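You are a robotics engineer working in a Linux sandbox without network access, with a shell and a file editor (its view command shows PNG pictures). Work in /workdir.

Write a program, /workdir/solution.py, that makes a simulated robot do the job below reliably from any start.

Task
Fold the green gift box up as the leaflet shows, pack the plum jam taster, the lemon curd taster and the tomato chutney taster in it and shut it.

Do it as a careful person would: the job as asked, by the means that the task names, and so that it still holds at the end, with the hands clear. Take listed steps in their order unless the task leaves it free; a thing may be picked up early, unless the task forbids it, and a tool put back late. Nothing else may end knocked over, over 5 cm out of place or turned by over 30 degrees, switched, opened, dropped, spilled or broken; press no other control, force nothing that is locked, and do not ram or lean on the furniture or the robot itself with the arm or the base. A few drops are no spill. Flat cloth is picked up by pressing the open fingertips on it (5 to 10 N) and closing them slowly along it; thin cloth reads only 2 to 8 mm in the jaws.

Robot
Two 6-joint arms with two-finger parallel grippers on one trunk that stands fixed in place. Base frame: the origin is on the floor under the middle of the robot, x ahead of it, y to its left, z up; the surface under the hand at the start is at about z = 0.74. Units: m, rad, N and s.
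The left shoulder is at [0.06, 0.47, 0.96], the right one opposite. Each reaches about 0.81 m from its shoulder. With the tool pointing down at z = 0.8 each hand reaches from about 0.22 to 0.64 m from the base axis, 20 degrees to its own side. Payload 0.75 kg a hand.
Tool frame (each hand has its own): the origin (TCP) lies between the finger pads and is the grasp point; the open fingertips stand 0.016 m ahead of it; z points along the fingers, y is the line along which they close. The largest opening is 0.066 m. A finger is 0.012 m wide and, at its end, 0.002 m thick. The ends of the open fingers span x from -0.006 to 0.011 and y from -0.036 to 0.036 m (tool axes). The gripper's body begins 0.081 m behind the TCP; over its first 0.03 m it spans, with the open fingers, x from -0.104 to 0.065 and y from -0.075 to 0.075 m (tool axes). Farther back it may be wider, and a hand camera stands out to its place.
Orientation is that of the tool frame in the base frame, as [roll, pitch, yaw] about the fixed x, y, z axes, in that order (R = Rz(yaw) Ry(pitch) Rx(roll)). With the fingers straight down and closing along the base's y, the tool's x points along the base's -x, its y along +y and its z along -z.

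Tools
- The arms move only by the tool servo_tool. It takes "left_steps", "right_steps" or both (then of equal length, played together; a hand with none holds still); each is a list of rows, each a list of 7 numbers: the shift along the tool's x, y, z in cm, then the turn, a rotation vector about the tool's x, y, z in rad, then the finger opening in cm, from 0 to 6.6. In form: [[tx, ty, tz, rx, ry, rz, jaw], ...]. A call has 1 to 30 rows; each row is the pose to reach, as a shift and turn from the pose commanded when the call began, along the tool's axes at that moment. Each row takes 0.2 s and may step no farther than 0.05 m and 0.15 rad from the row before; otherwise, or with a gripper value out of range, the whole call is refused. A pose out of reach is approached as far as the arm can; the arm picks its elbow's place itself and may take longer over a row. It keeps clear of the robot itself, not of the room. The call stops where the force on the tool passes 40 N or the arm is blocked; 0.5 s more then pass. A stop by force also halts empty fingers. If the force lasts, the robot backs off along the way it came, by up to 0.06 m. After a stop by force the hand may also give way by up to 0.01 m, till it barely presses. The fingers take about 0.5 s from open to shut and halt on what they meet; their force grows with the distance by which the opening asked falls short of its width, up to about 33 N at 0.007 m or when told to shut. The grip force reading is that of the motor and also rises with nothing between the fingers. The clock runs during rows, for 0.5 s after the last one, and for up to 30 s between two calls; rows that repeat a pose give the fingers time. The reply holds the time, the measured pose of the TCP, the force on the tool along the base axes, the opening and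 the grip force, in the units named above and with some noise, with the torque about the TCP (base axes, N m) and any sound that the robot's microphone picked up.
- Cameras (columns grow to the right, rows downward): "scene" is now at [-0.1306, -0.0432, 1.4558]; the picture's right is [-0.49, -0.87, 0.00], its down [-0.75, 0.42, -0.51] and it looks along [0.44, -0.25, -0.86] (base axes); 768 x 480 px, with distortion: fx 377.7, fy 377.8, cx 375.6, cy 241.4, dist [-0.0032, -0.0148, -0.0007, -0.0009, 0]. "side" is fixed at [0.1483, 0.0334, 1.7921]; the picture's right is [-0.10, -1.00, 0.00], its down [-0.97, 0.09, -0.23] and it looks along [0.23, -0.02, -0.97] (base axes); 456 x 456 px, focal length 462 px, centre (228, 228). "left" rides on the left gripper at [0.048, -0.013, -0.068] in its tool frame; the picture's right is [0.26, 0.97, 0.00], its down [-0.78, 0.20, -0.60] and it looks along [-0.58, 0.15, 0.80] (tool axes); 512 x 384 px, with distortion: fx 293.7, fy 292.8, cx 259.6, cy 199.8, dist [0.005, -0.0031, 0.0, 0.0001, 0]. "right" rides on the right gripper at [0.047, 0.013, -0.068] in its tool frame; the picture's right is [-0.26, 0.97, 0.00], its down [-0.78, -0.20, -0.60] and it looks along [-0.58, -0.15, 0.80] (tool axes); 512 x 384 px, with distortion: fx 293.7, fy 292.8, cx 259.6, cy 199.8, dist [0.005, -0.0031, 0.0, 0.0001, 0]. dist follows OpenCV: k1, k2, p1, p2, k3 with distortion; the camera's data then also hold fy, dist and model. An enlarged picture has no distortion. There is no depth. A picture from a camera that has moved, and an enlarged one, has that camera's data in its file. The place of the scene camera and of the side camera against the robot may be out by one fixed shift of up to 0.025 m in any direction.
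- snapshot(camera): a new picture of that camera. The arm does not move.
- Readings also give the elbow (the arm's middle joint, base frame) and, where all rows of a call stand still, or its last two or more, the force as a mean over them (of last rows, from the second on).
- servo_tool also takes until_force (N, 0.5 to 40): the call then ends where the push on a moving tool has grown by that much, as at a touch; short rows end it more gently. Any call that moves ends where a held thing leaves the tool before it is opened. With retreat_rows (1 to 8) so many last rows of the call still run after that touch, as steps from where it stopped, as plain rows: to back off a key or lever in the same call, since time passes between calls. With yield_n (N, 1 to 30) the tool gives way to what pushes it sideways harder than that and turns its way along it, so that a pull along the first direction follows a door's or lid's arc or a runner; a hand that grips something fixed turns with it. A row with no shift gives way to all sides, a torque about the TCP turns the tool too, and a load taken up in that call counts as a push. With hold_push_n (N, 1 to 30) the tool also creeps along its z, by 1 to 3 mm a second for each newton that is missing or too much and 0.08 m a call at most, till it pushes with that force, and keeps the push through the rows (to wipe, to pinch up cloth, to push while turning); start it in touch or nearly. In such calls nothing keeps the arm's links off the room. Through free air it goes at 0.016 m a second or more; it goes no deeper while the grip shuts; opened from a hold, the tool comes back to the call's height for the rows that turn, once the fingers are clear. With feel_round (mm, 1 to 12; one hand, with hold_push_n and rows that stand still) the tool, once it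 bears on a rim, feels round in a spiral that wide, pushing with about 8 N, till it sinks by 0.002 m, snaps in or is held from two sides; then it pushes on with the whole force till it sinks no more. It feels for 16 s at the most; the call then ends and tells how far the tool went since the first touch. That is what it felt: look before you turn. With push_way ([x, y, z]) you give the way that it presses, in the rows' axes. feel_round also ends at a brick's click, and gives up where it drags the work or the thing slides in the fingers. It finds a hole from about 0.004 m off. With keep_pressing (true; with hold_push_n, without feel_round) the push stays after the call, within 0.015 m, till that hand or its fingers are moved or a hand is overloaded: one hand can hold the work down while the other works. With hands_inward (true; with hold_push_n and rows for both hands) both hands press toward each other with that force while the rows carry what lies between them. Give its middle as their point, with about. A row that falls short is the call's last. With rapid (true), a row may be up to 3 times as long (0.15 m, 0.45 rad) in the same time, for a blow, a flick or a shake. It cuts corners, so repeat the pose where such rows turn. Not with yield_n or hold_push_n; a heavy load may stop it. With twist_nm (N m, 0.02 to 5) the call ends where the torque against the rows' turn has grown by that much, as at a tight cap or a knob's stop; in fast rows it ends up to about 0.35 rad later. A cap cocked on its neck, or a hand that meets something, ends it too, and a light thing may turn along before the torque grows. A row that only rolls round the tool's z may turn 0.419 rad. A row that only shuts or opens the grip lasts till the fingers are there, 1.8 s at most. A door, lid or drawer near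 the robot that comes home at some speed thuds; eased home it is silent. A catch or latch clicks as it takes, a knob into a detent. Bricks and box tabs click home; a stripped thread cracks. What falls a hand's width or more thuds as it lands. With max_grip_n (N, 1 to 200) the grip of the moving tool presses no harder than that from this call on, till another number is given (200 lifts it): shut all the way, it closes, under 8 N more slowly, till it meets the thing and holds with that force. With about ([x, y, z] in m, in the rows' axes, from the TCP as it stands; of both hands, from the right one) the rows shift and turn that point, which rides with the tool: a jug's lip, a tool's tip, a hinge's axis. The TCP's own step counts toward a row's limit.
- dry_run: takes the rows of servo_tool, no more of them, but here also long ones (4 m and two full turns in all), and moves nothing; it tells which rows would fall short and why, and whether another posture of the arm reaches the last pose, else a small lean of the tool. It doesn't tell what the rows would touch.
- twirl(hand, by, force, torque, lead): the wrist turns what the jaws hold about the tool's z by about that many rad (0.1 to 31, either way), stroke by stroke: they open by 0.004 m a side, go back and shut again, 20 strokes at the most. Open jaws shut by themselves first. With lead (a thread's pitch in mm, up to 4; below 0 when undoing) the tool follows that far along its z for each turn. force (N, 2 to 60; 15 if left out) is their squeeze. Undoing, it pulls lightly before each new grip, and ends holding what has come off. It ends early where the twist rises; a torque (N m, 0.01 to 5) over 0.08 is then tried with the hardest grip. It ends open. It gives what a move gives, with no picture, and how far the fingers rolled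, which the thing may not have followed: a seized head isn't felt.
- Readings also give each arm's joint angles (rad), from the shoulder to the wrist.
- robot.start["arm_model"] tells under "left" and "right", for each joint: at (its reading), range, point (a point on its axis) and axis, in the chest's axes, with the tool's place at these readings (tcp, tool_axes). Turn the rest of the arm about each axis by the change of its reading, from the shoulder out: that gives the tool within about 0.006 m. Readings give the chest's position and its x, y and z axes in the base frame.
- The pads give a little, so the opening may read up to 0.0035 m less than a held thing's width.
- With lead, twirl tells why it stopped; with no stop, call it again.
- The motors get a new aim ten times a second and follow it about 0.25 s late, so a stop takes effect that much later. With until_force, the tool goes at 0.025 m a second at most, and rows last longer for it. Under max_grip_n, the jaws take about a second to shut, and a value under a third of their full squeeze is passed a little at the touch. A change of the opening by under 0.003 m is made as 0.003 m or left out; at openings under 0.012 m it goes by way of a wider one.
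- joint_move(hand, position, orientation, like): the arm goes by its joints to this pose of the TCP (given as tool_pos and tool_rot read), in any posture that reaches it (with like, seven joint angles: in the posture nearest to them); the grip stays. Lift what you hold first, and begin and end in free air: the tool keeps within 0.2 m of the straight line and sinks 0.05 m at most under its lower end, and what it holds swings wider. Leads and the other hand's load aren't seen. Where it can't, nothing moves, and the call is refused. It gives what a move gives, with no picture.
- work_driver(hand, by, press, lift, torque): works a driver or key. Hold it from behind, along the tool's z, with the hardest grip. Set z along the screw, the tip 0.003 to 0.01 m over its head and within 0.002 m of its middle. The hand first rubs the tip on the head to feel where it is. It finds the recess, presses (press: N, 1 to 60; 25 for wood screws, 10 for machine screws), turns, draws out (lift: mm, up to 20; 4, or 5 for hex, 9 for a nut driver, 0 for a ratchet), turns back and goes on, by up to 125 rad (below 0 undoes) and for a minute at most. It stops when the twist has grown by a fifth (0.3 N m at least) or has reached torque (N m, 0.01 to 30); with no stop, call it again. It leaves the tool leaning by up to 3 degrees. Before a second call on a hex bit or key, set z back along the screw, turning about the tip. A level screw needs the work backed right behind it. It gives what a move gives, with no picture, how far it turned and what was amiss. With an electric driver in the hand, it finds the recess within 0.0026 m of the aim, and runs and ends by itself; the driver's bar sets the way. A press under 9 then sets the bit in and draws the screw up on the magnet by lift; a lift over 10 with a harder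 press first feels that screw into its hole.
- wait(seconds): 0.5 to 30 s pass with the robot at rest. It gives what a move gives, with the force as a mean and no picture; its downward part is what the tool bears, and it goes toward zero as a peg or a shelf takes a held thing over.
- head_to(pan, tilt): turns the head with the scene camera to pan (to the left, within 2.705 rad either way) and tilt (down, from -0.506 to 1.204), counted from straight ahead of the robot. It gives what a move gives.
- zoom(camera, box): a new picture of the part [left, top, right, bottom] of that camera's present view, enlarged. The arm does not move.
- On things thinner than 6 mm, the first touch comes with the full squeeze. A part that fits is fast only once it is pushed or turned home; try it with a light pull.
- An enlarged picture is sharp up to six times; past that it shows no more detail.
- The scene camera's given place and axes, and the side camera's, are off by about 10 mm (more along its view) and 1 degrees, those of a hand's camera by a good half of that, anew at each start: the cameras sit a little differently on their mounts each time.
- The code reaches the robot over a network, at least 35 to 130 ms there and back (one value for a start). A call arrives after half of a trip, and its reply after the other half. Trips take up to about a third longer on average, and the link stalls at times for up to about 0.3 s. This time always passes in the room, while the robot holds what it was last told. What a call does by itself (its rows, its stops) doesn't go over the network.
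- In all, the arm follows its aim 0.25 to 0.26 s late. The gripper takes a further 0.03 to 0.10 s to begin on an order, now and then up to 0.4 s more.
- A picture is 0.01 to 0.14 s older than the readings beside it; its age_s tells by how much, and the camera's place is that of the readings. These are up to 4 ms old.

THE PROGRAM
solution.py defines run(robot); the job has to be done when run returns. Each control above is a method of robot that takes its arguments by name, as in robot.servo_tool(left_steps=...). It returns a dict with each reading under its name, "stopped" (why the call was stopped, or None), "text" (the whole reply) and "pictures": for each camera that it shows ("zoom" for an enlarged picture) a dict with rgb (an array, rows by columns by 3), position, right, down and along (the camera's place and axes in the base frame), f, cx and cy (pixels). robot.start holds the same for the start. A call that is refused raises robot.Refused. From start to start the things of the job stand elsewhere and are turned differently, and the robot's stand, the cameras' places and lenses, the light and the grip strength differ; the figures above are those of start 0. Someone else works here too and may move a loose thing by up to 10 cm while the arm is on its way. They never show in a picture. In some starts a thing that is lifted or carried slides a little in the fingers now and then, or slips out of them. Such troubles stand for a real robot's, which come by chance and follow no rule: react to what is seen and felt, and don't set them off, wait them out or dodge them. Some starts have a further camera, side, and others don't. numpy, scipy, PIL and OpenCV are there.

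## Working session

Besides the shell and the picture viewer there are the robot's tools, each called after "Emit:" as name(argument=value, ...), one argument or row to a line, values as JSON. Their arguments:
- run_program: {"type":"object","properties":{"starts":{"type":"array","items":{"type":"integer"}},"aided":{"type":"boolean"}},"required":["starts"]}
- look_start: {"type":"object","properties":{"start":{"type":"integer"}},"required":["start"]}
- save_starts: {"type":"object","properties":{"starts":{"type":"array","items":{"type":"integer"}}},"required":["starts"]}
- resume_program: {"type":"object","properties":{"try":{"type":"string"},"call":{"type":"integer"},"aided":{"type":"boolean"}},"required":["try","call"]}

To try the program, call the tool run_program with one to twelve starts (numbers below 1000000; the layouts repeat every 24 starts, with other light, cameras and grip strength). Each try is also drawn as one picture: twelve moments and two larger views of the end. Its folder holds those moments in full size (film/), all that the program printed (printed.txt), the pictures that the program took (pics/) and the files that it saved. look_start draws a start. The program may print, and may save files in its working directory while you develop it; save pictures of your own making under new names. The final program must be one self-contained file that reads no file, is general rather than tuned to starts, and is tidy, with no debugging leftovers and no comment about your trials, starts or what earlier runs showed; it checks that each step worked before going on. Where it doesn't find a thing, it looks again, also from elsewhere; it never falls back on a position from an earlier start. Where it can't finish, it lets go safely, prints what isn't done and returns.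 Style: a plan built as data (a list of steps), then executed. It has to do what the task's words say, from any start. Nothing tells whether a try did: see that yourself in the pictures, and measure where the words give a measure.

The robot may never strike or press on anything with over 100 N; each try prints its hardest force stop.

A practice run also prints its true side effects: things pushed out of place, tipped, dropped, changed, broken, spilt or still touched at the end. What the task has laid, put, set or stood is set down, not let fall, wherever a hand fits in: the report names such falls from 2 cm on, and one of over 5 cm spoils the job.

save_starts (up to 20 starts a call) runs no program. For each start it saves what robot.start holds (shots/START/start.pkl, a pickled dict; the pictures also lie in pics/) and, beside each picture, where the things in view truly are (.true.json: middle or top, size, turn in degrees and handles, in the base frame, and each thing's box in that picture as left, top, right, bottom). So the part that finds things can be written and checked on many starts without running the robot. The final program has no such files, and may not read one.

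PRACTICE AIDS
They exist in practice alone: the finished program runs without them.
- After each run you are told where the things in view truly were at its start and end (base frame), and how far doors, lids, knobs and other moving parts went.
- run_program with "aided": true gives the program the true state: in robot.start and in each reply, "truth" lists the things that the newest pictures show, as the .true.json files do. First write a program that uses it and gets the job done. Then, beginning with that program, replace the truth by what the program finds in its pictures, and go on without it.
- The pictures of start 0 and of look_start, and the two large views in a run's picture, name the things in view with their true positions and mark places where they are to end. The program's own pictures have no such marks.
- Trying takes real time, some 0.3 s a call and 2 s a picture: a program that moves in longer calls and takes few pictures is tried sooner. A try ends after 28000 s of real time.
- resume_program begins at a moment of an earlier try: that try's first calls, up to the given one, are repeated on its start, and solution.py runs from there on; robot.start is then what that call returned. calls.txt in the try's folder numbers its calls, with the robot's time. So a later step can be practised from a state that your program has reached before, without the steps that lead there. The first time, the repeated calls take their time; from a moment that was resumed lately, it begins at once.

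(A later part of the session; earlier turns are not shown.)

View /tmp/m.png

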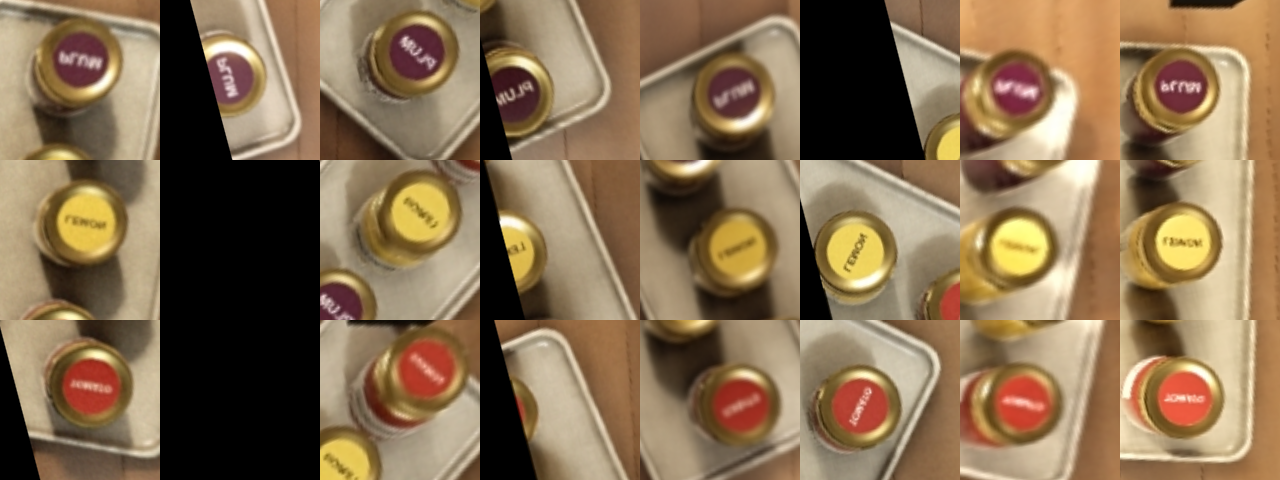

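```bash
cd /workdir; ls; ls src dev; wc -l src/*.py dev/dbg.py; cat dev/build.sh; cat src/p1_base.py src/p2_vision.py
```

```text
dev
pics
runs
shots
solution.py
src
start0
dev:
008_start0.pkl
008_start23.pkl
build.sh
dbg.py
dbg_old.py
e1.py
e10.py
e11.py
e12.py
e13.py
e14.py
e15.py
e16.py
e17.py
e18.py
e19.py
e2.py
e20.py
e21.py
e22.py
e23.py
e24.py
e25.py
e26.py
e27.py
e28.py
e29.py
e3.py
e30.py
e31.py
e32.py
e33.py
e34.py
e35.py
e36.py
e37.py
e38.py
e39.py
e4.py
e40.py
e41.py
e42.py
e43.py
e44.py
e45.py
e46.py
e47.py
e48.py
e49.py
e5.py
e50.py
e51.py
e52.py
e6.py
e7.py
e8.py
e9.py
geo.py
kin0.py
lib0.py
mont.py
off.py
t1.py
t10.py
t11.py
t12.py
t13.py
t14.py
t15.py
t16.py
t17.py
t18.py
t19.py
t2.py
t20.py
t21.py
t22.py
t23.py
t23b.py
t24.py
t25.py
t26.py
t27.py
t28.py
t29.py
t3.py
t30.py
t31.py
t32.py
t4.py
t5.py
t6.py
t7.py
t8.py
t9.py
util.py
vis0.py

src:
p1_base.py
p2_vision.py
p3_box.py
p4_rig.py
p5_find.py
p6_moves.py
  249 src/p1_base.py
  112 src/p2_vision.py
  154 src/p3_box.py
  227 src/p4_rig.py
  159 src/p5_find.py
  151 src/p6_moves.py
  359 dev/dbg.py
 1411 total
#!/bin/bash
cd /workdir; cat src/p[1-8]*.py dev/dbg.py dev/$1 > solution.py; python3 -c "import solution"
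import itertools
import re

import cv2
import numpy as np
from scipy.ndimage import map_coordinates
from scipy.sparse.csgraph import shortest_path
from scipy.spatial import cKDTree
from scipy.spatial.transform import Rotation

inv = np.linalg.inv
norm = np.linalg.norm
HANDS = ("left", "right")
TABLE = 740.0
MOUNT = (177.0, 833.0)  # x and z of the top front edge of the plate that bears the arms
LEAFLET = (560.0, 1080.0)  # x and z of the top front edge of the space that is left to the leaflet


class Failed(Exception):
    """A step could not be done."""


# ---------------------------------------------------------------- geometry (mm)

def sind(a):
    return np.sin(np.radians(a))


def cosd(a):
    return np.cos(np.radians(a))


def unit(v):
    v = np.asarray(v, float)
    return v / norm(v)


def spin(vector):
    """Rotation matrix of a rotation vector."""
    return cv2.Rodrigues(np.asarray(vector, float))[0]


def rotvec(R):
    return Rotation.from_matrix(R).as_rotvec()


def pose(R=np.eye(3), p=(0, 0, 0)):
    T = np.eye(4)
    T[:3, :3], T[:3, 3] = R, p
    return T


def twist(x):
    return pose(spin(x[3:]), x[:3])


def flat_pose(x, y, yaw):
    """Pose on the table; yaw in degrees."""
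    return pose(spin([0, 0, np.radians(yaw)]), (x, y, TABLE))


def yaw_of(T):
    return np.degrees(np.arctan2(T[1, 0], T[0, 0]))


def hinged(point, axis, degrees):
    """The motion that turns about a line."""
    R = spin(np.asarray(axis, float) * np.radians(degrees))
    return pose(R, point - R @ point)


def carry(T, points):
    return np.asarray(points, float) @ T[:3, :3].T + T[:3, 3]


def blend(A, B, t):
    return pose(A[:3, :3] @ spin(t * rotvec(A[:3, :3].T @ B[:3, :3])), (1 - t) * A[:3, 3] + t * B[:3, 3])


def apart(A, B):
    return norm(A[:3, 3] - B[:3, 3]), norm(rotvec(A[:3, :3].T @ B[:3, :3]))


def solve_robust(residual, start, prior, scale, rounds=3):
    """Gauss-Newton with Cauchy weights; prior is the spread of each unknown about zero."""
    x = np.array(start, float)
    for _ in range(rounds):
        r = residual(x)
        J = np.array([(residual(x + e * prior * 1e-3) - r) / 1e-3 for e in np.eye(len(x))]).T
        w = 1 / (1 + (r / scale) ** 2) / scale ** 2
        H = J.T @ (J * w[:, None]) + np.eye(len(x))
        x -= prior * np.linalg.solve(H, J.T @ (w * r) + x / prior)
    return x, prior * np.sqrt(np.diag(inv(H)))


# ---------------------------------------------------------------- the arms

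TIP = np.array([3.3, 0.0, 16.0])
JOINTS = [0, 1, 3, 4, 5, 6]
PARKED = np.array([-0.1, -0.35, 1.9, 0.0, 1.55, -0.1])
STIFFNESS = np.array([50.0, 265.0, 227.0, 20.0, 45.0, 10.0])


class Arm:
    """Kinematics of one arm, with its calibration and a model of its soft, sticky joints."""

    def __init__(self, name, start):
        model = start["arm_model"][name]
        chest = np.array(start["chest position"])
        self.name = name
        self.zero = np.array(model["at"])[JOINTS]
        self.limits = np.array(model["range"])[JOINTS]
        self.points = 1000 * (np.array(model["point"])[JOINTS] + chest)
        self.axes = np.array([unit(a) for a in np.array(model["axis"])[JOINTS]])
        self.home = pose(spin(rotvec(np.array(model["tool_axes"]).T)), 1000 * (model["tcp"] + chest))
        self.offset = np.zeros(6)
        self.droop = np.zeros(6)
        self.mount = np.eye(4)
        self.learnt = np.zeros((2, 6))
        self.read(start)
        self.jaw = self.width
        self.resume()

    def chain(self, q):
        T, axes, points = np.eye(4), [], []
        for axis, point, angle in zip(self.axes, self.points, q - self.zero):
            axes.append(T[:3, :3] @ axis)
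            points.append(T[:3, :3] @ point + T[:3, 3])
            R = spin(axis * angle)
            T = T @ pose(R, point - R @ point)
        return T @ self.home, np.array(axes), np.array(points)

    def weight(self, q):
        """Torque of the arm's own weight on each joint (N m)."""
        T, axes, p = self.chain(q)
        centres = np.array([p[0], 0.3 * p[1] + 0.7 * p[2], (p[2] + p[3]) / 2, (p[3] + p[4]) / 2,
                            (p[4] + p[5]) / 2, carry(T, (-14, 0, -100))])
        force = 9.81e-3 * np.array([0, 0.79, 0.32, 0.41, 0.115, 0.7])
        lever = np.cumsum((centres * force[:, None])[::-1], 0)[::-1] - p * np.cumsum(force[::-1])[::-1, None]
        return lever[:, 0] * axes[:, 1] - lever[:, 1] * axes[:, 0]

    def balls(self, q):
        """Centres and radii of balls that cover the hand and the forearm; the first lies at a fingertip."""
        T, _, points = self.chain(q)
        half = self.width / 2
        hand = np.array([(x, side * y, z, r) for side in (1, -1) for x, y, z, r in (
            (3, half + 2, 10, 7), (0, half + 8, -18, 15), (0, half + 16, -55, 26), (0, 60, -78, 18))] + [
            (0, 0, -100, 42), (-83, 0, -98, 32), (52, 0, -80, 28), (0, 0, -160, 45)])
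        forearm = np.linspace(points[4], points[2], 6)
        return np.vstack([carry(T, hand[:, :3]), forearm]), np.r_[hand[:, 3], np.full(6, 40)]

    def inverse(self, T, q):
        """Joint angles near q that give the nominal pose T, or None."""
        q = np.array(q, float)
        for _ in range(60):
            F, axes, points = self.chain(q)
            error = np.r_[(T[:3, 3] - F[:3, 3]) / 300, rotvec(T[:3, :3] @ F[:3, :3].T)]
            if np.abs(error).max() < 2e-5:
                return q
            J = np.vstack([np.cross(axes, F[:3, 3] - points).T / 300, axes.T])
            step = np.linalg.solve(J.T @ J + 1e-5 * np.eye(6), J.T @ error)
            q += step * min(1, 0.3 / np.abs(step).max())
        return None

    def bend(self, q):
        return self.offset + self.droop * self.weight(q)

    def true_pose(self, q):
        return self.chain(q + self.bend(q))[0]

    def reach(self, T, near):
        """Joint readings at which the tool truly is at T, or None."""
        q = self.inverse(T, near + self.offset)
        if q is None:
            return None
        q = q - self.bend(q - self.offset)
        inside = np.all(q > self.limits[:, 0] + 0.02) and np.all(q < self.limits[:, 1] - 0.02)
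        return q if inside else None

    def postures(self, T):
        """Both sets of joint angles, wrist flipped or not, that give the pose T."""
        wrist = carry(T, (0, 0, -200)) - self.points[0]
        for roll, turn in itertools.product((0.0, -1.2, 1.2), (0.0, -2.0, 2.0)):
            seed = np.array([self.zero[0], 0.4, 1.0, roll, 1.0, turn])
            now = self.chain(seed)[2][4] - self.points[0]
            seed[0] += np.arctan2(wrist[1], wrist[0]) - np.arctan2(now[1], now[0])
            q = self.inverse(T, seed)
            if q is not None and 0 < q[2] < np.pi:
                flipped = q * (1, 1, 1, 1, -1, 1) + (0, 0, 0, np.pi, 0, np.pi)
                return [(angles + np.pi) % (2 * np.pi) - np.pi for angles in (q, flipped)]
        return []

    def posture(self, path):
        """Joint readings at the path's first pose from which all of it is easiest, or None."""
        best = (-np.inf, None)
        for q in self.postures(path[0]):
            track = [self.reach(path[0], q)]
            for A, B in zip(path, path[1:]):
                for t in np.linspace(0, 1, 2 + int(apart(A, B)[1] / 0.08))[1:]:
                    track.append(None if track[-1] is None else self.reach(blend(A, B, t), track[-1]))
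            if track[-1] is not None:
                room = min((track - self.limits[:, 0]).min(), (self.limits[:, 1] - track).min(), 0.3)
                score = room - 0.01 * np.abs(track[0] - self.q).sum()
                best = max(best, (score, track[0]), key=lambda option: option[0])
        return best[1]

    def read(self, reply):
        key = self.name + "_"
        self.read_pose = pose(Rotation.from_euler("xyz", reply[key + "tool_rot"]).as_matrix(),
                              1000 * np.array(reply[key + "tool_pos"]))
        self.q = np.array(reply[key + "joint angles"])[JOINTS]
        F, axes, points = self.chain(self.q)
        J = np.vstack([np.cross(axes, F[:3, 3] - points).T / 0.3, axes.T / 1e-3, np.eye(6) / 5e-4])
        error = np.r_[(self.read_pose[:3, 3] - F[:3, 3]) / 0.3,
                      rotvec(self.read_pose[:3, :3] @ F[:3, :3].T) / 1e-3, np.zeros(6)]
        self.q = self.q + np.linalg.lstsq(J, error, rcond=None)[0]
        self.pose = self.true_pose(self.q)
        self.width = 1000 * reply[key + "width"]
        self.force = np.array(reply.get(key + "mean force", reply[key + "force"]))

    def resume(self, commanded=None):
        """Take the present place as the one that is wanted."""
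        self.commanded = self.read_pose if commanded is None else commanded
        self.want, self.goal = self.q.copy(), self.pose
        self.slip, self.push = np.zeros(6), np.zeros(3)

    def lead(self, q, slip, push):
        """How far the joints' aims must lie beyond q to get there and to press with push (N)."""
        T, axes, points = self.chain(q)
        pressing = np.cross(axes, carry(T, TIP) - points) @ push / 1000
        weight = self.weight(q)
        sag = -np.array([0, 2.7, 3.1, 8, 8, 0]) * 1e-3 * weight
        load = np.abs(weight - pressing)
        friction = 1e-3 * (np.array([4.5, 1.0, 1.0, 3.0, 2.0, 4.5]) + np.array([1.5, 1.6, 2.3, 3, 3, 0]) * load)
        learnt = self.learnt[0] * (1 - slip) / 2 + self.learnt[1] * (1 + slip) / 2
        return sag + friction * slip + learnt + pressing / STIFFNESS

    def stiffness(self):
        """Force on the fingertips for each mm that they give way."""
        T, axes, points = self.chain(self.q)
        levers = np.cross(axes, carry(T, TIP) - points)
        return 1000 * inv(levers.T @ (levers / STIFFNESS[:, None]))

    def learn(self, before):
        """Refine the friction model from a move through free air."""
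        moved = (np.abs(self.slip) > 0.95) & ((self.q - before) * self.slip > -1e-3)
        for j in np.flatnonzero(moved):
            side = int(self.slip[j] > 0)
            self.learnt[side, j] = np.clip(self.learnt[side, j] + 0.7 * (self.want[j] - self.q[j]), -0.012, 0.012)


# ---------------------------------------------------------------- pictures

class View:
    """A picture with its camera; given is the camera's pose as the robot tells it."""

    def __init__(self, picture):
        self.rgb = picture["rgb"]
        axes = np.c_[picture["right"], picture["down"], picture["along"]]
        self.given = pose(spin(rotvec(axes)), 1000 * np.array(picture["position"]))
        self.pose = self.given
        self.focal = np.array([picture["f"], picture.get("fy", picture["f"])])
        self.centre = np.array([picture["cx"], picture["cy"]])
        self.dist = picture.get("dist")
        smooth = cv2.GaussianBlur(self.rgb.astype(np.float32), (0, 0), 0.8)
        self.smooth = smooth
        self.green = (smooth[..., 1] - smooth[..., 0]) / (smooth.sum(-1) + 40)
        self.bright = smooth.max(-1)

    def pixels(self, points):
        """Where points, given in the camera's axes, show."""
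        xy = points[..., :2] / np.maximum(points[..., 2:], 1.0)
        if self.dist is not None:
            k1, k2, p1, p2, _ = self.dist
            x, y = xy[..., 0], xy[..., 1]
            r2 = np.minimum(x * x + y * y, 2)
            gain = 1 + k1 * r2 + k2 * r2 * r2
            xy = np.stack([x * gain + 2 * p1 * x * y + p2 * (r2 + 2 * x * x),
                           y * gain + p1 * (r2 + 2 * y * y) + 2 * p2 * x * y], -1)
        return self.centre + self.focal * xy

    def project(self, points):
        return self.pixels(carry(inv(self.pose), points))

    def on_level(self, pixels, z):
        """The points at height z that show at these pixels."""
        xy = (np.asarray(pixels, float) - self.centre) / self.focal
        for _ in range(3):
            xy = xy + (pixels - self.pixels(np.insert(xy, 2, 1, -1))) / self.focal
        rays = np.insert(xy, 2, 1, -1) @ self.pose[:3, :3].T
        return self.pose[:3, 3] + rays * (z - self.pose[2, 3]) / rays[..., 2:]

    def normals(self, points, along, outward):
        """Pixels of edge points (camera axes) and the edges' outward normals in the picture."""
        at = self.pixels(points)
        tangent = self.pixels(points + 0.1 * along) - at
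        normal = np.c_[tangent[:, 1], -tangent[:, 0]] / (norm(tangent, axis=1)[:, None] + 1e-9)
        side = np.sum(normal * (self.pixels(points + 0.1 * outward) - at), 1)
        return at, normal * np.where(side < 0, -1, 1)[:, None]


def find_edges(channel, at, normal, reach, rate):
    """Search along each normal for the step that rate() likes best; gives its pixel and its score."""
    steps = np.arange(-reach - 3, reach + 3.1, 0.5)
    line = at[:, None] + steps[None, :, None] * normal[:, None]
    profile = map_coordinates(channel, [line[..., 1], line[..., 0]], order=1, cval=np.nan)
    inside, outside = profile[:, :-12], profile[:, 12:]
    score = np.nan_to_num(rate(inside, outside, profile[:, 8:-4] - profile[:, 4:-8]))
    score = score * np.exp(-0.5 * (steps[6:-6] / reach) ** 2)
    rows, best = np.arange(len(at)), score.argmax(1)
    window = profile[rows[:, None], best[:, None] + np.arange(13)]
    share = (window - window[:, -1:]) / (window[:, :1] - window[:, -1:] + 1e-9)
    shift = np.nan_to_num(steps[best] - 0.25 + 0.5 * np.clip(share, 0, 1).sum(1))
    return at + shift[:, None] * normal, score[rows, best]


def card_to_wood(inside, outside, step):
    return -step / 0.02 * ((inside > 0.03) & (outside < -0.045))


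def finger_to_light(inside, outside, step):
    return step / (inside + outside + 10) / 0.08 * ((inside < 60) & (outside > 1.5 * inside + 15))


def finger_edges(width):
    """Points on the fingertips' outline as a hand's camera sees it, with directions along and outward."""
    points, along, outward = [], [], []
    for side in (1, -1):
        outer = np.array([8.15, side * (width / 2 + 2.15), 16])
        inner = np.array([8.15, side * width / 2, 16])
        back = np.array([-1.6, side * width / 2, 16])
        for a, b, out, n in ((outer, outer + 34 * np.array([0.21, side * 0.42, -1]), (1, 0, 0.3), 14),
                             (inner, back, (0, -side, 0.3), 8),
                             (back, back + 34 * np.array([-0.35, side * 0.09, -1]), (-1, -side, 0), 14)):
            for t in np.linspace(0.12, 0.88, n):
                points.append(a + t * (b - a))
                along.append(unit(b - a))
                outward.append(out)
    return np.array(points), np.array(along), np.array(outward, float)


def fit_mount(views):
    """The true pose of a hand's camera in its tool frame, from the outline of its own fingers."""
    nominal = inv(inv(views[0].read_pose) @ views[0].given)
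    models = [finger_edges(view.width) for view in views]
    prior, x = np.array([3.5, 3.5, 7, 0.007, 0.007, 0.007]), np.zeros(6)
    for reach in (45, 30, 20, 10, 6, 4, 3):
        M, seen = twist(x) @ nominal, []
        for view, (points, along, outward) in zip(views, models):
            at, normal = view.normals(carry(M, points), along @ M[:3, :3].T, outward @ M[:3, :3].T)
            found, score = find_edges(view.bright, at, normal, reach, finger_to_light)
            seen.append((view, points[score > 1], found[score > 1], normal[score > 1]))

        def residual(x):
            M = twist(x) @ nominal
            return np.concatenate([np.sum((v.pixels(carry(M, p)) - f) * n, 1) for v, p, f, n in seen])

        x, _ = solve_robust(residual, x, prior, max(0.7, reach / 4), 2)
    if np.sum(np.abs(residual(x)) < 0.7) < 30 * len(views):
        raise Failed("the fingers do not show clearly in the hand's camera")
    return inv(twist(x) @ nominal)
```

```bash
cd /workdir; cat src/p3_box.py src/p4_rig.py
```

```text
# ---------------------------------------------------------------- the box

CARD = 3.0
JAR_WIDTH, JAR_HEIGHT = 43.0, 38.0
LEFT, RIGHT = 1, -1


class Panel:
    """A piece of the blank, in the flat blank's frame: u toward the lid, v to the left, z up."""

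    def __init__(self, parent, point, axis, outline):
        self.parent, self.axis = parent, np.array(axis, float)
        self.point = np.array([*point, CARD / 2])
        outline = np.array(outline, float)
        after = np.roll(outline, -1, 0)
        area = np.sum(outline[:, 0] * after[:, 1] - outline[:, 1] * after[:, 0])
        self.outline = outline if area > 0 else outline[::-1]


def both_sides(half):
    return half + [(u, -v) for u, v in half[::-1]]


def make_panels():
    panels = {
        "floor": Panel(None, (0, 0), (0, 0, 0), both_sides([(-56.5, 93.2), (56.5, 93.2)])),
        "front": Panel("floor", (-56.5, 0), (0, 1, 0), both_sides(
            [(-110.7, 2.5), (-113.5, 7.2), (-120.5, 10), (-120.5, 90), (-56.5, 90)])),
        "back": Panel("floor", (56.5, 0), (0, -1, 0), both_sides([(56.5, 90), (121.6, 90)])),
        "lid": Panel("back", (121.6, 0), (0, -1, 0), both_sides([(121.6, 82.2), (230.7, 82.2)])),
        "flap": Panel("lid", (230.7, 0), (0, -1, 0), both_sides(
            [(230.7, 77), (267.7, 77), (276, 75.3), (283.3, 70.6), (288, 63.4), (289.7, 55)])),
    }
    for side, name in ((LEFT, "left "), (RIGHT, "right ")):
        def add(key, parent, v, outline):
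            panels[name + key] = Panel(parent, (0, side * v), (side, 0, 0), [(a, side * b) for a, b in outline])

        add("front ear", "front", 90, [(-118.5, 90), (-116.5, 117), (-102, 141.5), (-63.5, 141.5), (-60, 138), (-60, 90)])
        add("back ear", "back", 90, [(119.5, 90), (117.5, 117), (103, 141.5), (63.5, 141.5), (60, 138), (60, 90)])
        add("outer", "floor", 93.2, [(-57.5, 93.2), (-57.5, 158.3), (57.5, 158.3), (57.5, 93.2)])
        add("top", name + "outer", 158.3, [(-53.5, 158.3), (-53.5, 165.1), (53.5, 165.1), (53.5, 158.3)])
        add("inner", name + "top", 165.1, [(-53.5, 165.1), (-51.3, 226.7), (51.3, 226.7), (53.5, 165.1)])
        add("wing", "lid", 82.2, [(124, 82.2), (125, 90), (129, 100), (136, 110), (146, 120), (159, 130),
                                  (170, 137.5), (204.5, 137.5), (224.5, 82.2)])
    return panels


PANELS = make_panels()


def frame(name, angles):
    """Where a panel has gone from its place in the flat blank, with the creases at these angles."""
    panel = PANELS[name]
    if panel.parent is None:
        return np.eye(4)
    return frame(panel.parent, angles) @ hinged(panel.point, panel.axis, angles.get(name, 0.0))


def within(outline, points):
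    """Which points lie in a polygon."""
    a, b = outline, np.roll(outline, -1, 0)
    u, v = points[:, :1], points[:, 1:2]
    crossed = ((a[:, 1] > v) != (b[:, 1] > v)) & (
        u < a[:, 0] + (v - a[:, 1]) * (b[:, 0] - a[:, 0]) / (b[:, 1] - a[:, 1] + 1e-12))
    return crossed.sum(1) % 2 == 1


def rim_points(panel, step=4.0):
    """Points round a panel with the rim's direction and outward normal."""
    points, along = [], []
    for a, b in zip(panel.outline, np.roll(panel.outline, -1, 0)):
        count = int(round(norm(b - a) / step))
        for t in (np.arange(count) + 0.5) / max(count, 1):
            points.append([*(a + t * (b - a)), CARD])
            along.append([*unit(b - a), 0])
    along = np.array(along)
    return np.array(points), along, np.cross(along, (0, 0, 1))


def blank_rim():
    """The part of the flat blank's rim that has bare table beside it."""
    points, along, outward = (np.vstack(part) for part in zip(*map(rim_points, PANELS.values())))
    covered = np.any([within(panel.outline, points + d * outward) for panel in PANELS.values() for d in (1, 4, 8)], 0)
    tabs = (np.abs(points[:, 1]) > 226) & (np.abs(np.abs(points[:, 0]) - 29) < 14)
    keep = ~covered & ~tabs
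    return points[keep], along[keep], outward[keep]


BLANK_RIM = blank_rim()


def face_points(panel, step):
    """A grid of points in a panel's middle plane."""
    low, high = panel.outline.min(0), panel.outline.max(0)
    axes = [np.linspace(a + 1, b - 1, 2 + int((b - a) / step)) for a, b in zip(low, high)]
    grid = np.stack(np.meshgrid(*axes, CARD / 2), -1).reshape(-1, 3)
    return grid[within(panel.outline, grid)]


def box_points(B, angles):
    return np.vstack([carry(B @ frame(name, angles), face_points(panel, 10)) for name, panel in PANELS.items()])


def fit_blank(view, T, reaches=(40, 30, 20, 12, 8, 5, 3, 3)):
    """Refine T, the flat blank's pose in the camera's axes; also gives the rim points that were found."""
    points, along, outward = BLANK_RIM
    depth = norm(T[:3, 3])
    x, prior = np.zeros(6), np.array([15, 15, 15, 0.04, 0.04, 0.04])
    for reach in reaches:
        M = twist(x) @ T
        in_camera = carry(M, points)
        at, normal = view.normals(in_camera, along @ M[:3, :3].T, outward @ M[:3, :3].T)
        found, score = find_edges(view.green, at, normal, reach, card_to_wood)
        good = (score > 1) & (in_camera[:, 2] > 0.1 * depth)
        seen = points[good], found[good], normal[good]

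        def residual(x):
            return np.sum((view.pixels(carry(twist(x) @ T, seen[0])) - seen[1]) * seen[2], 1)

        x, _ = solve_robust(residual, x, prior, max(0.7, reach / 3))
    close = np.abs(residual(x)) < 1.2
    return twist(x) @ T, tuple(part[close] for part in seen)


def calibrate(arms, views, guess):
    """Fit the arms' joint errors and the blank's place to the hands' pictures of the flat blank."""
    spread = np.r_[[0.015] * 6, 1e-6, 0.0007, 0.002, 0.006, 0.006, 0.01]
    prior = np.r_[8, 8, 1.0, 0.02, np.tile(spread, len(arms))]
    for arm in arms:
        for view in views[arm.name]:
            view.load = arm.weight(view.q)

    def unpack(x):
        return guess @ twist([x[0], x[1], x[2], 0, 0, x[3]]), x[4:].reshape(-1, 2, 6)

    def residual(x):
        blank, errors = unpack(x)
        parts = []
        for arm, (offset, droop) in zip(arms, errors):
            for view in views[arm.name]:
                camera = arm.chain(view.q + offset + droop * view.load)[0] @ arm.mount
                points, found, normal = view.rim
                parts.append(np.sum((view.pixels(carry(inv(camera) @ blank, points)) - found) * normal, 1) / 6)
        return np.concatenate(parts)

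    x = np.zeros(len(prior))
    for scale in (3, 1, 0.5):
        x, _ = solve_robust(residual, x, prior, scale)
    blank, errors = unpack(x)
    for arm, (offset, droop) in zip(arms, errors):
        arm.offset, arm.droop = offset, droop
    return blank, 6 * np.median(np.abs(residual(x)))


# ---------------------------------------------------------------- moving and looking

def hand_pose(tip, pointing, closing, finger=0.0):
    """Tool pose with the fingertips' middle at tip; with finger, the point that far along closing is at tip."""
    z = unit(pointing)
    y = unit(closing - z * np.dot(closing, z))
    R = np.c_[np.cross(y, z), y, z]
    return pose(R, tip - R @ (TIP + (0, finger, 0)))


def tip_of(T, finger=0.0):
    return carry(T, TIP + (0, finger, 0))


class Rig:
    """The robot with calibrated arms; poses are true poses in the base frame."""

    def __init__(self, robot):
        self.robot = robot
        self.arms = {name: Arm(name, robot.start) for name in HANDS}
        self.scene = View(robot.start["pictures"]["scene"])
        self.scene_error = np.eye(4)
        self.reply = robot.start
        self.obstacle = np.zeros((1, 3))

    def note(self, reply):
        self.reply = reply
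        for arm in self.arms.values():
            arm.read(reply)
        return reply

    def look(self, hand):
        arm = self.arms[hand]
        view = View(self.robot.snapshot(camera=hand)["pictures"][hand])
        view.q, view.width, view.read_pose = arm.q, arm.width, arm.read_pose
        view.pose = arm.pose @ arm.mount
        return view

    def look_around(self):
        self.scene = View(self.robot.snapshot(camera="scene")["pictures"]["scene"])
        self.scene.pose = self.scene.given @ self.scene_error
        return self.scene

    def look_at(self, points):
        """An enlarged picture of the scene camera that holds these points."""
        height, width = self.scene.rgb.shape[:2]
        pixels = self.scene.project(points)
        low, high = pixels.min(0), pixels.max(0)
        half = max((high - low)[0] / width, (high - low)[1] / height, 1 / 6) * np.array([width, height]) / 2
        half = np.minimum(half, (width / 2, height / 2))
        middle = np.clip((low + high) / 2, half, (width, height) - half)
        box = [float(c) for c in (*(middle - half), *(middle + half))]
        view = View(self.robot.zoom(camera="scene", box=box)["pictures"]["zoom"])
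        view.pose = view.given @ self.scene_error
        return view

    def turn_head(self, point):
        offset = np.asarray(point) - (-120, 0, 1460)
        self.note(self.robot.head_to(pan=float(np.arctan2(offset[1], offset[0])),
                                     tilt=float(min(1.2, np.arctan2(-offset[2], norm(offset[:2]))))))
        return self.look_around()

    def swing(self, hand, q):
        """Go to these joint angles by the joints."""
        arm = self.arms[hand]
        T = arm.chain(q)[0]
        self.note(self.robot.joint_move(
            hand=hand, position=list(T[:3, 3] / 1000), like=list(np.insert(q, 2, 0.0)),
            orientation=list(Rotation.from_matrix(T[:3, :3]).as_euler("xyz"))))
        arm.resume(None if self.reply["stopped"] else T)

    def swing_costs(self, hand, stops):
        """For each pair of joint poses, the way's length plus a charge for coming near anything."""
        arm, other = self.arms[hand], self.arms[HANDS[hand == "left"]]
        things, (others, sizes) = cKDTree(self.obstacle), other.balls(other.q)
        costs = np.zeros((len(stops), len(stops)))
        for (i, a), (j, b) in itertools.combinations(enumerate(stops), 2):
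            length = np.abs((b - a) * (1, 1, 1, 0.5, 0.5, 0.3)).max()
            way = [arm.balls(q) for q in np.linspace(a, b, 4 + int(length / 0.06))]
            centres, radii = np.array([balls[0] for balls in way]), way[0][1]
            x, z = centres[..., 0], centres[..., 2]
            room = np.min([things.query(centres)[0], z - TABLE - 40,
                           np.maximum(x - MOUNT[0], z - MOUNT[1]), np.maximum(LEAFLET[0] - x, z - LEAFLET[1]),
                           (norm(centres[:, :, None] - others, axis=-1) - sizes).min(-1)], 0)
            near = np.maximum(0, 45 - (room - radii).min(1)) / 20
            costs[i, j] = costs[j, i] = 0.4 + length + 0.3 * np.sum(near[1:-1] ** 3)
        return costs

    def go_round(self, hand, goal):
        """Go to these joint angles by the way that keeps clear of the box, the room and the other arm."""
        arm = self.arms[hand]
        if np.abs(arm.q - goal).max() < 0.03:
            return
        stops = [arm.q, goal]
        for q in (arm.q, goal):
            stops += [q + (0, -0.5, 0, 0, 0, 0), q + (0, -0.5, 0.5, 0, 0, 0),
                      np.r_[q[0], PARKED[1:3], q[3:]], np.r_[PARKED[:3], q[3:]]]
        stops = np.clip(stops, arm.limits[:, 0] + 0.02, arm.limits[:, 1] - 0.02)
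        costs, here = self.swing_costs(hand, stops), 0
        while here != 1:
            step = shortest_path(costs, indices=1, return_predecessors=True)[1][here]
            if step < 0:
                raise Failed(f"the {hand} arm finds no free way")
            try:
                self.swing(hand, stops[step])
                here = step
            except self.robot.Refused:
                costs[here, step] = costs[step, here] = 0

    def park(self, hand):
        self.go_round(hand, PARKED)

    def travel(self, hand, path):
        """Go through free air to the first of these poses, in the posture that suits them all."""
        q = self.arms[hand].posture(path)
        if q is None:
            raise Failed(f"the {hand} hand can't reach {np.round(tip_of(path[-1]))}")
        self.go_round(hand, q)

    def rows_to(self, hand, last, target, count):
        """Rows of (pose, joint angles, opening, push) from the last one to an Aim; None if a joint would jump."""
        T0, q, jaw, push = last
        rows = []
        for t in np.arange(1, count + 1) / count:
            T = blend(T0, target.pose, t)
            before, q = q, self.arms[hand].reach(T, q)
            if q is None or np.abs(q - before).max() > 0.3:
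                return None
            rows.append((T, q, jaw if target.jaw is None else jaw + t * (target.jaw - jaw), push + t * (target.push - push)))
        return rows

    def plan_rows(self, paths, pace):
        """Cut the hands' paths into rows, more of them where a wrist has to turn fast."""
        rows = {hand: [(arm.goal, arm.want, arm.jaw, arm.push)] for hand, arm in self.arms.items() if hand in paths}
        for aims in zip(*paths.values()):
            gaps = [(*apart(rows[hand][-1][0], aim.pose), norm(aim.push - rows[hand][-1][3])) for hand, aim in zip(paths, aims)]
            count = int(np.ceil(max(max(d / pace, a / min(0.1, pace / 100), f / 4, 0.01) for d, a, f in gaps) - 1e-6))
            for finer in (1, 2, 4, 8):
                more = [self.rows_to(hand, rows[hand][-1], aim, finer * count) for hand, aim in zip(paths, aims)]
                if all(more):
                    break
            else:
                raise Failed(f"a hand can't get to {np.round(tip_of(aims[more.index(None)].pose))}")
            for hand, new in zip(paths, more):
                rows[hand] += new
        return {hand: own[1:] for hand, own in rows.items()}

    def send(self, orders, holding):
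        """Give the hands their rows of (commanded pose, opening); card that slides out of the jaws doesn't end them."""
        while any(orders.values()):
            gaps = [apart(self.arms[hand].commanded, rows[0][0]) for hand, rows in orders.items()]
            count = 1 + int(max(max(d / 48, a / 0.14) for d, a in gaps))
            steps = {}
            for hand, rows in orders.items():
                origin = self.arms[hand].commanded
                rows[:0] = [(blend(origin, rows[0][0], t / count), rows[0][1]) for t in range(1, count)]
                shifts = [(inv(origin) @ T, jaw) for T, jaw in rows[:30]]
                steps[hand + "_steps"] = [[*(T[:3, 3] / 10), *rotvec(T[:3, :3]), jaw / 10] for T, jaw in shifts]
            stopped = self.note(self.robot.servo_tool(**steps))["stopped"]
            slid = re.search(r"row (\d+).*held thing left", stopped or "")
            if stopped and (holding or not slid):
                for arm in self.arms.values():
                    arm.resume()
                raise Failed(f"a move was {stopped}")
            for hand, rows in orders.items():
                self.arms[hand].commanded = rows[:30][-1][0]
                del rows[:int(slid[1]) - 1 if stopped else 30]
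            for hand, arm in self.arms.items() if stopped else ():
                orders.setdefault(hand, [(arm.commanded, arm.jaw)] * max(map(len, orders.values())))
                arm.commanded = arm.read_pose

    def move(self, paths, pace=30.0, free=False, ease=0.001, holding=False):
        """Play the hands' paths (lists of Aim) together; pace is in mm a row."""
        orders, before = {hand: [] for hand in paths}, {hand: self.arms[hand].q for hand in paths}
        for hand, rows in self.plan_rows(paths, pace).items():
            arm = self.arms[hand]
            for arm.goal, q, arm.jaw, arm.push in rows:
                arm.slip = np.clip(arm.slip + (q - arm.want) / ease, -1, 1)
                arm.want = q
                orders[hand].append((arm.chain(q + arm.lead(q, arm.slip, arm.push))[0], arm.jaw))
        self.send(orders, holding)
        for hand in paths if free else ():
            self.arms[hand].learn(before[hand])

    def limit_grip(self, hand, force):
        """From now on the hand squeezes no harder than this (N)."""
        still = [[0, 0, 0, 0, 0, 0, self.arms[hand].jaw / 10]]
        self.note(self.robot.servo_tool(max_grip_n=force, **{hand + "_steps": still}))

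    def miss(self, hand):
        arm = self.arms[hand]
        return tip_of(arm.pose) - tip_of(arm.goal)

    def settle(self, hands, tolerance=1.0, tries=3):
        """Correct free hands till they are where they were sent."""
        for _ in range(tries):
            off = [hand for hand in hands if norm(self.miss(hand)) > tolerance]
            if not off:
                return
            for hand in off:
                arm = self.arms[hand]
                error = arm.want - arm.q
                arm.slip = np.where(np.abs(error) > 0.001, np.sign(error), 0.8 * arm.slip)
            self.move({hand: [Aim(self.arms[hand].goal)] for hand in off}, free=True)

    def follow(self, paths, pace, limit, ways=1, tolerance=2.0):
        """Play paths against a load: where a hand trails, it adds up to limit (N) till it has caught up."""
        loads = {hand: np.zeros(3) for hand in paths}
        for aims in zip(*paths.values()):
            for _ in range(4):
                self.move({hand: [Aim(aim.pose, aim.jaw, aim.push + loads[hand])]
                           for hand, aim in zip(paths, aims)}, pace)
                misses = {hand: ways * self.miss(hand) for hand in paths}
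                for hand, miss in misses.items():
                    load = loads[hand] - 0.8 * ways * (self.arms[hand].stiffness() @ miss)
                    loads[hand] = load * min(1, limit / norm(load))
                if max(map(norm, misses.values())) < tolerance:
                    break


class Aim:
    """A pose to reach, with the opening (mm) and the force to press with (N, base axes)."""

    def __init__(self, pose, jaw=None, push=(0, 0, 0)):
        self.pose, self.jaw, self.push = pose, jaw, np.array(push, float)
```

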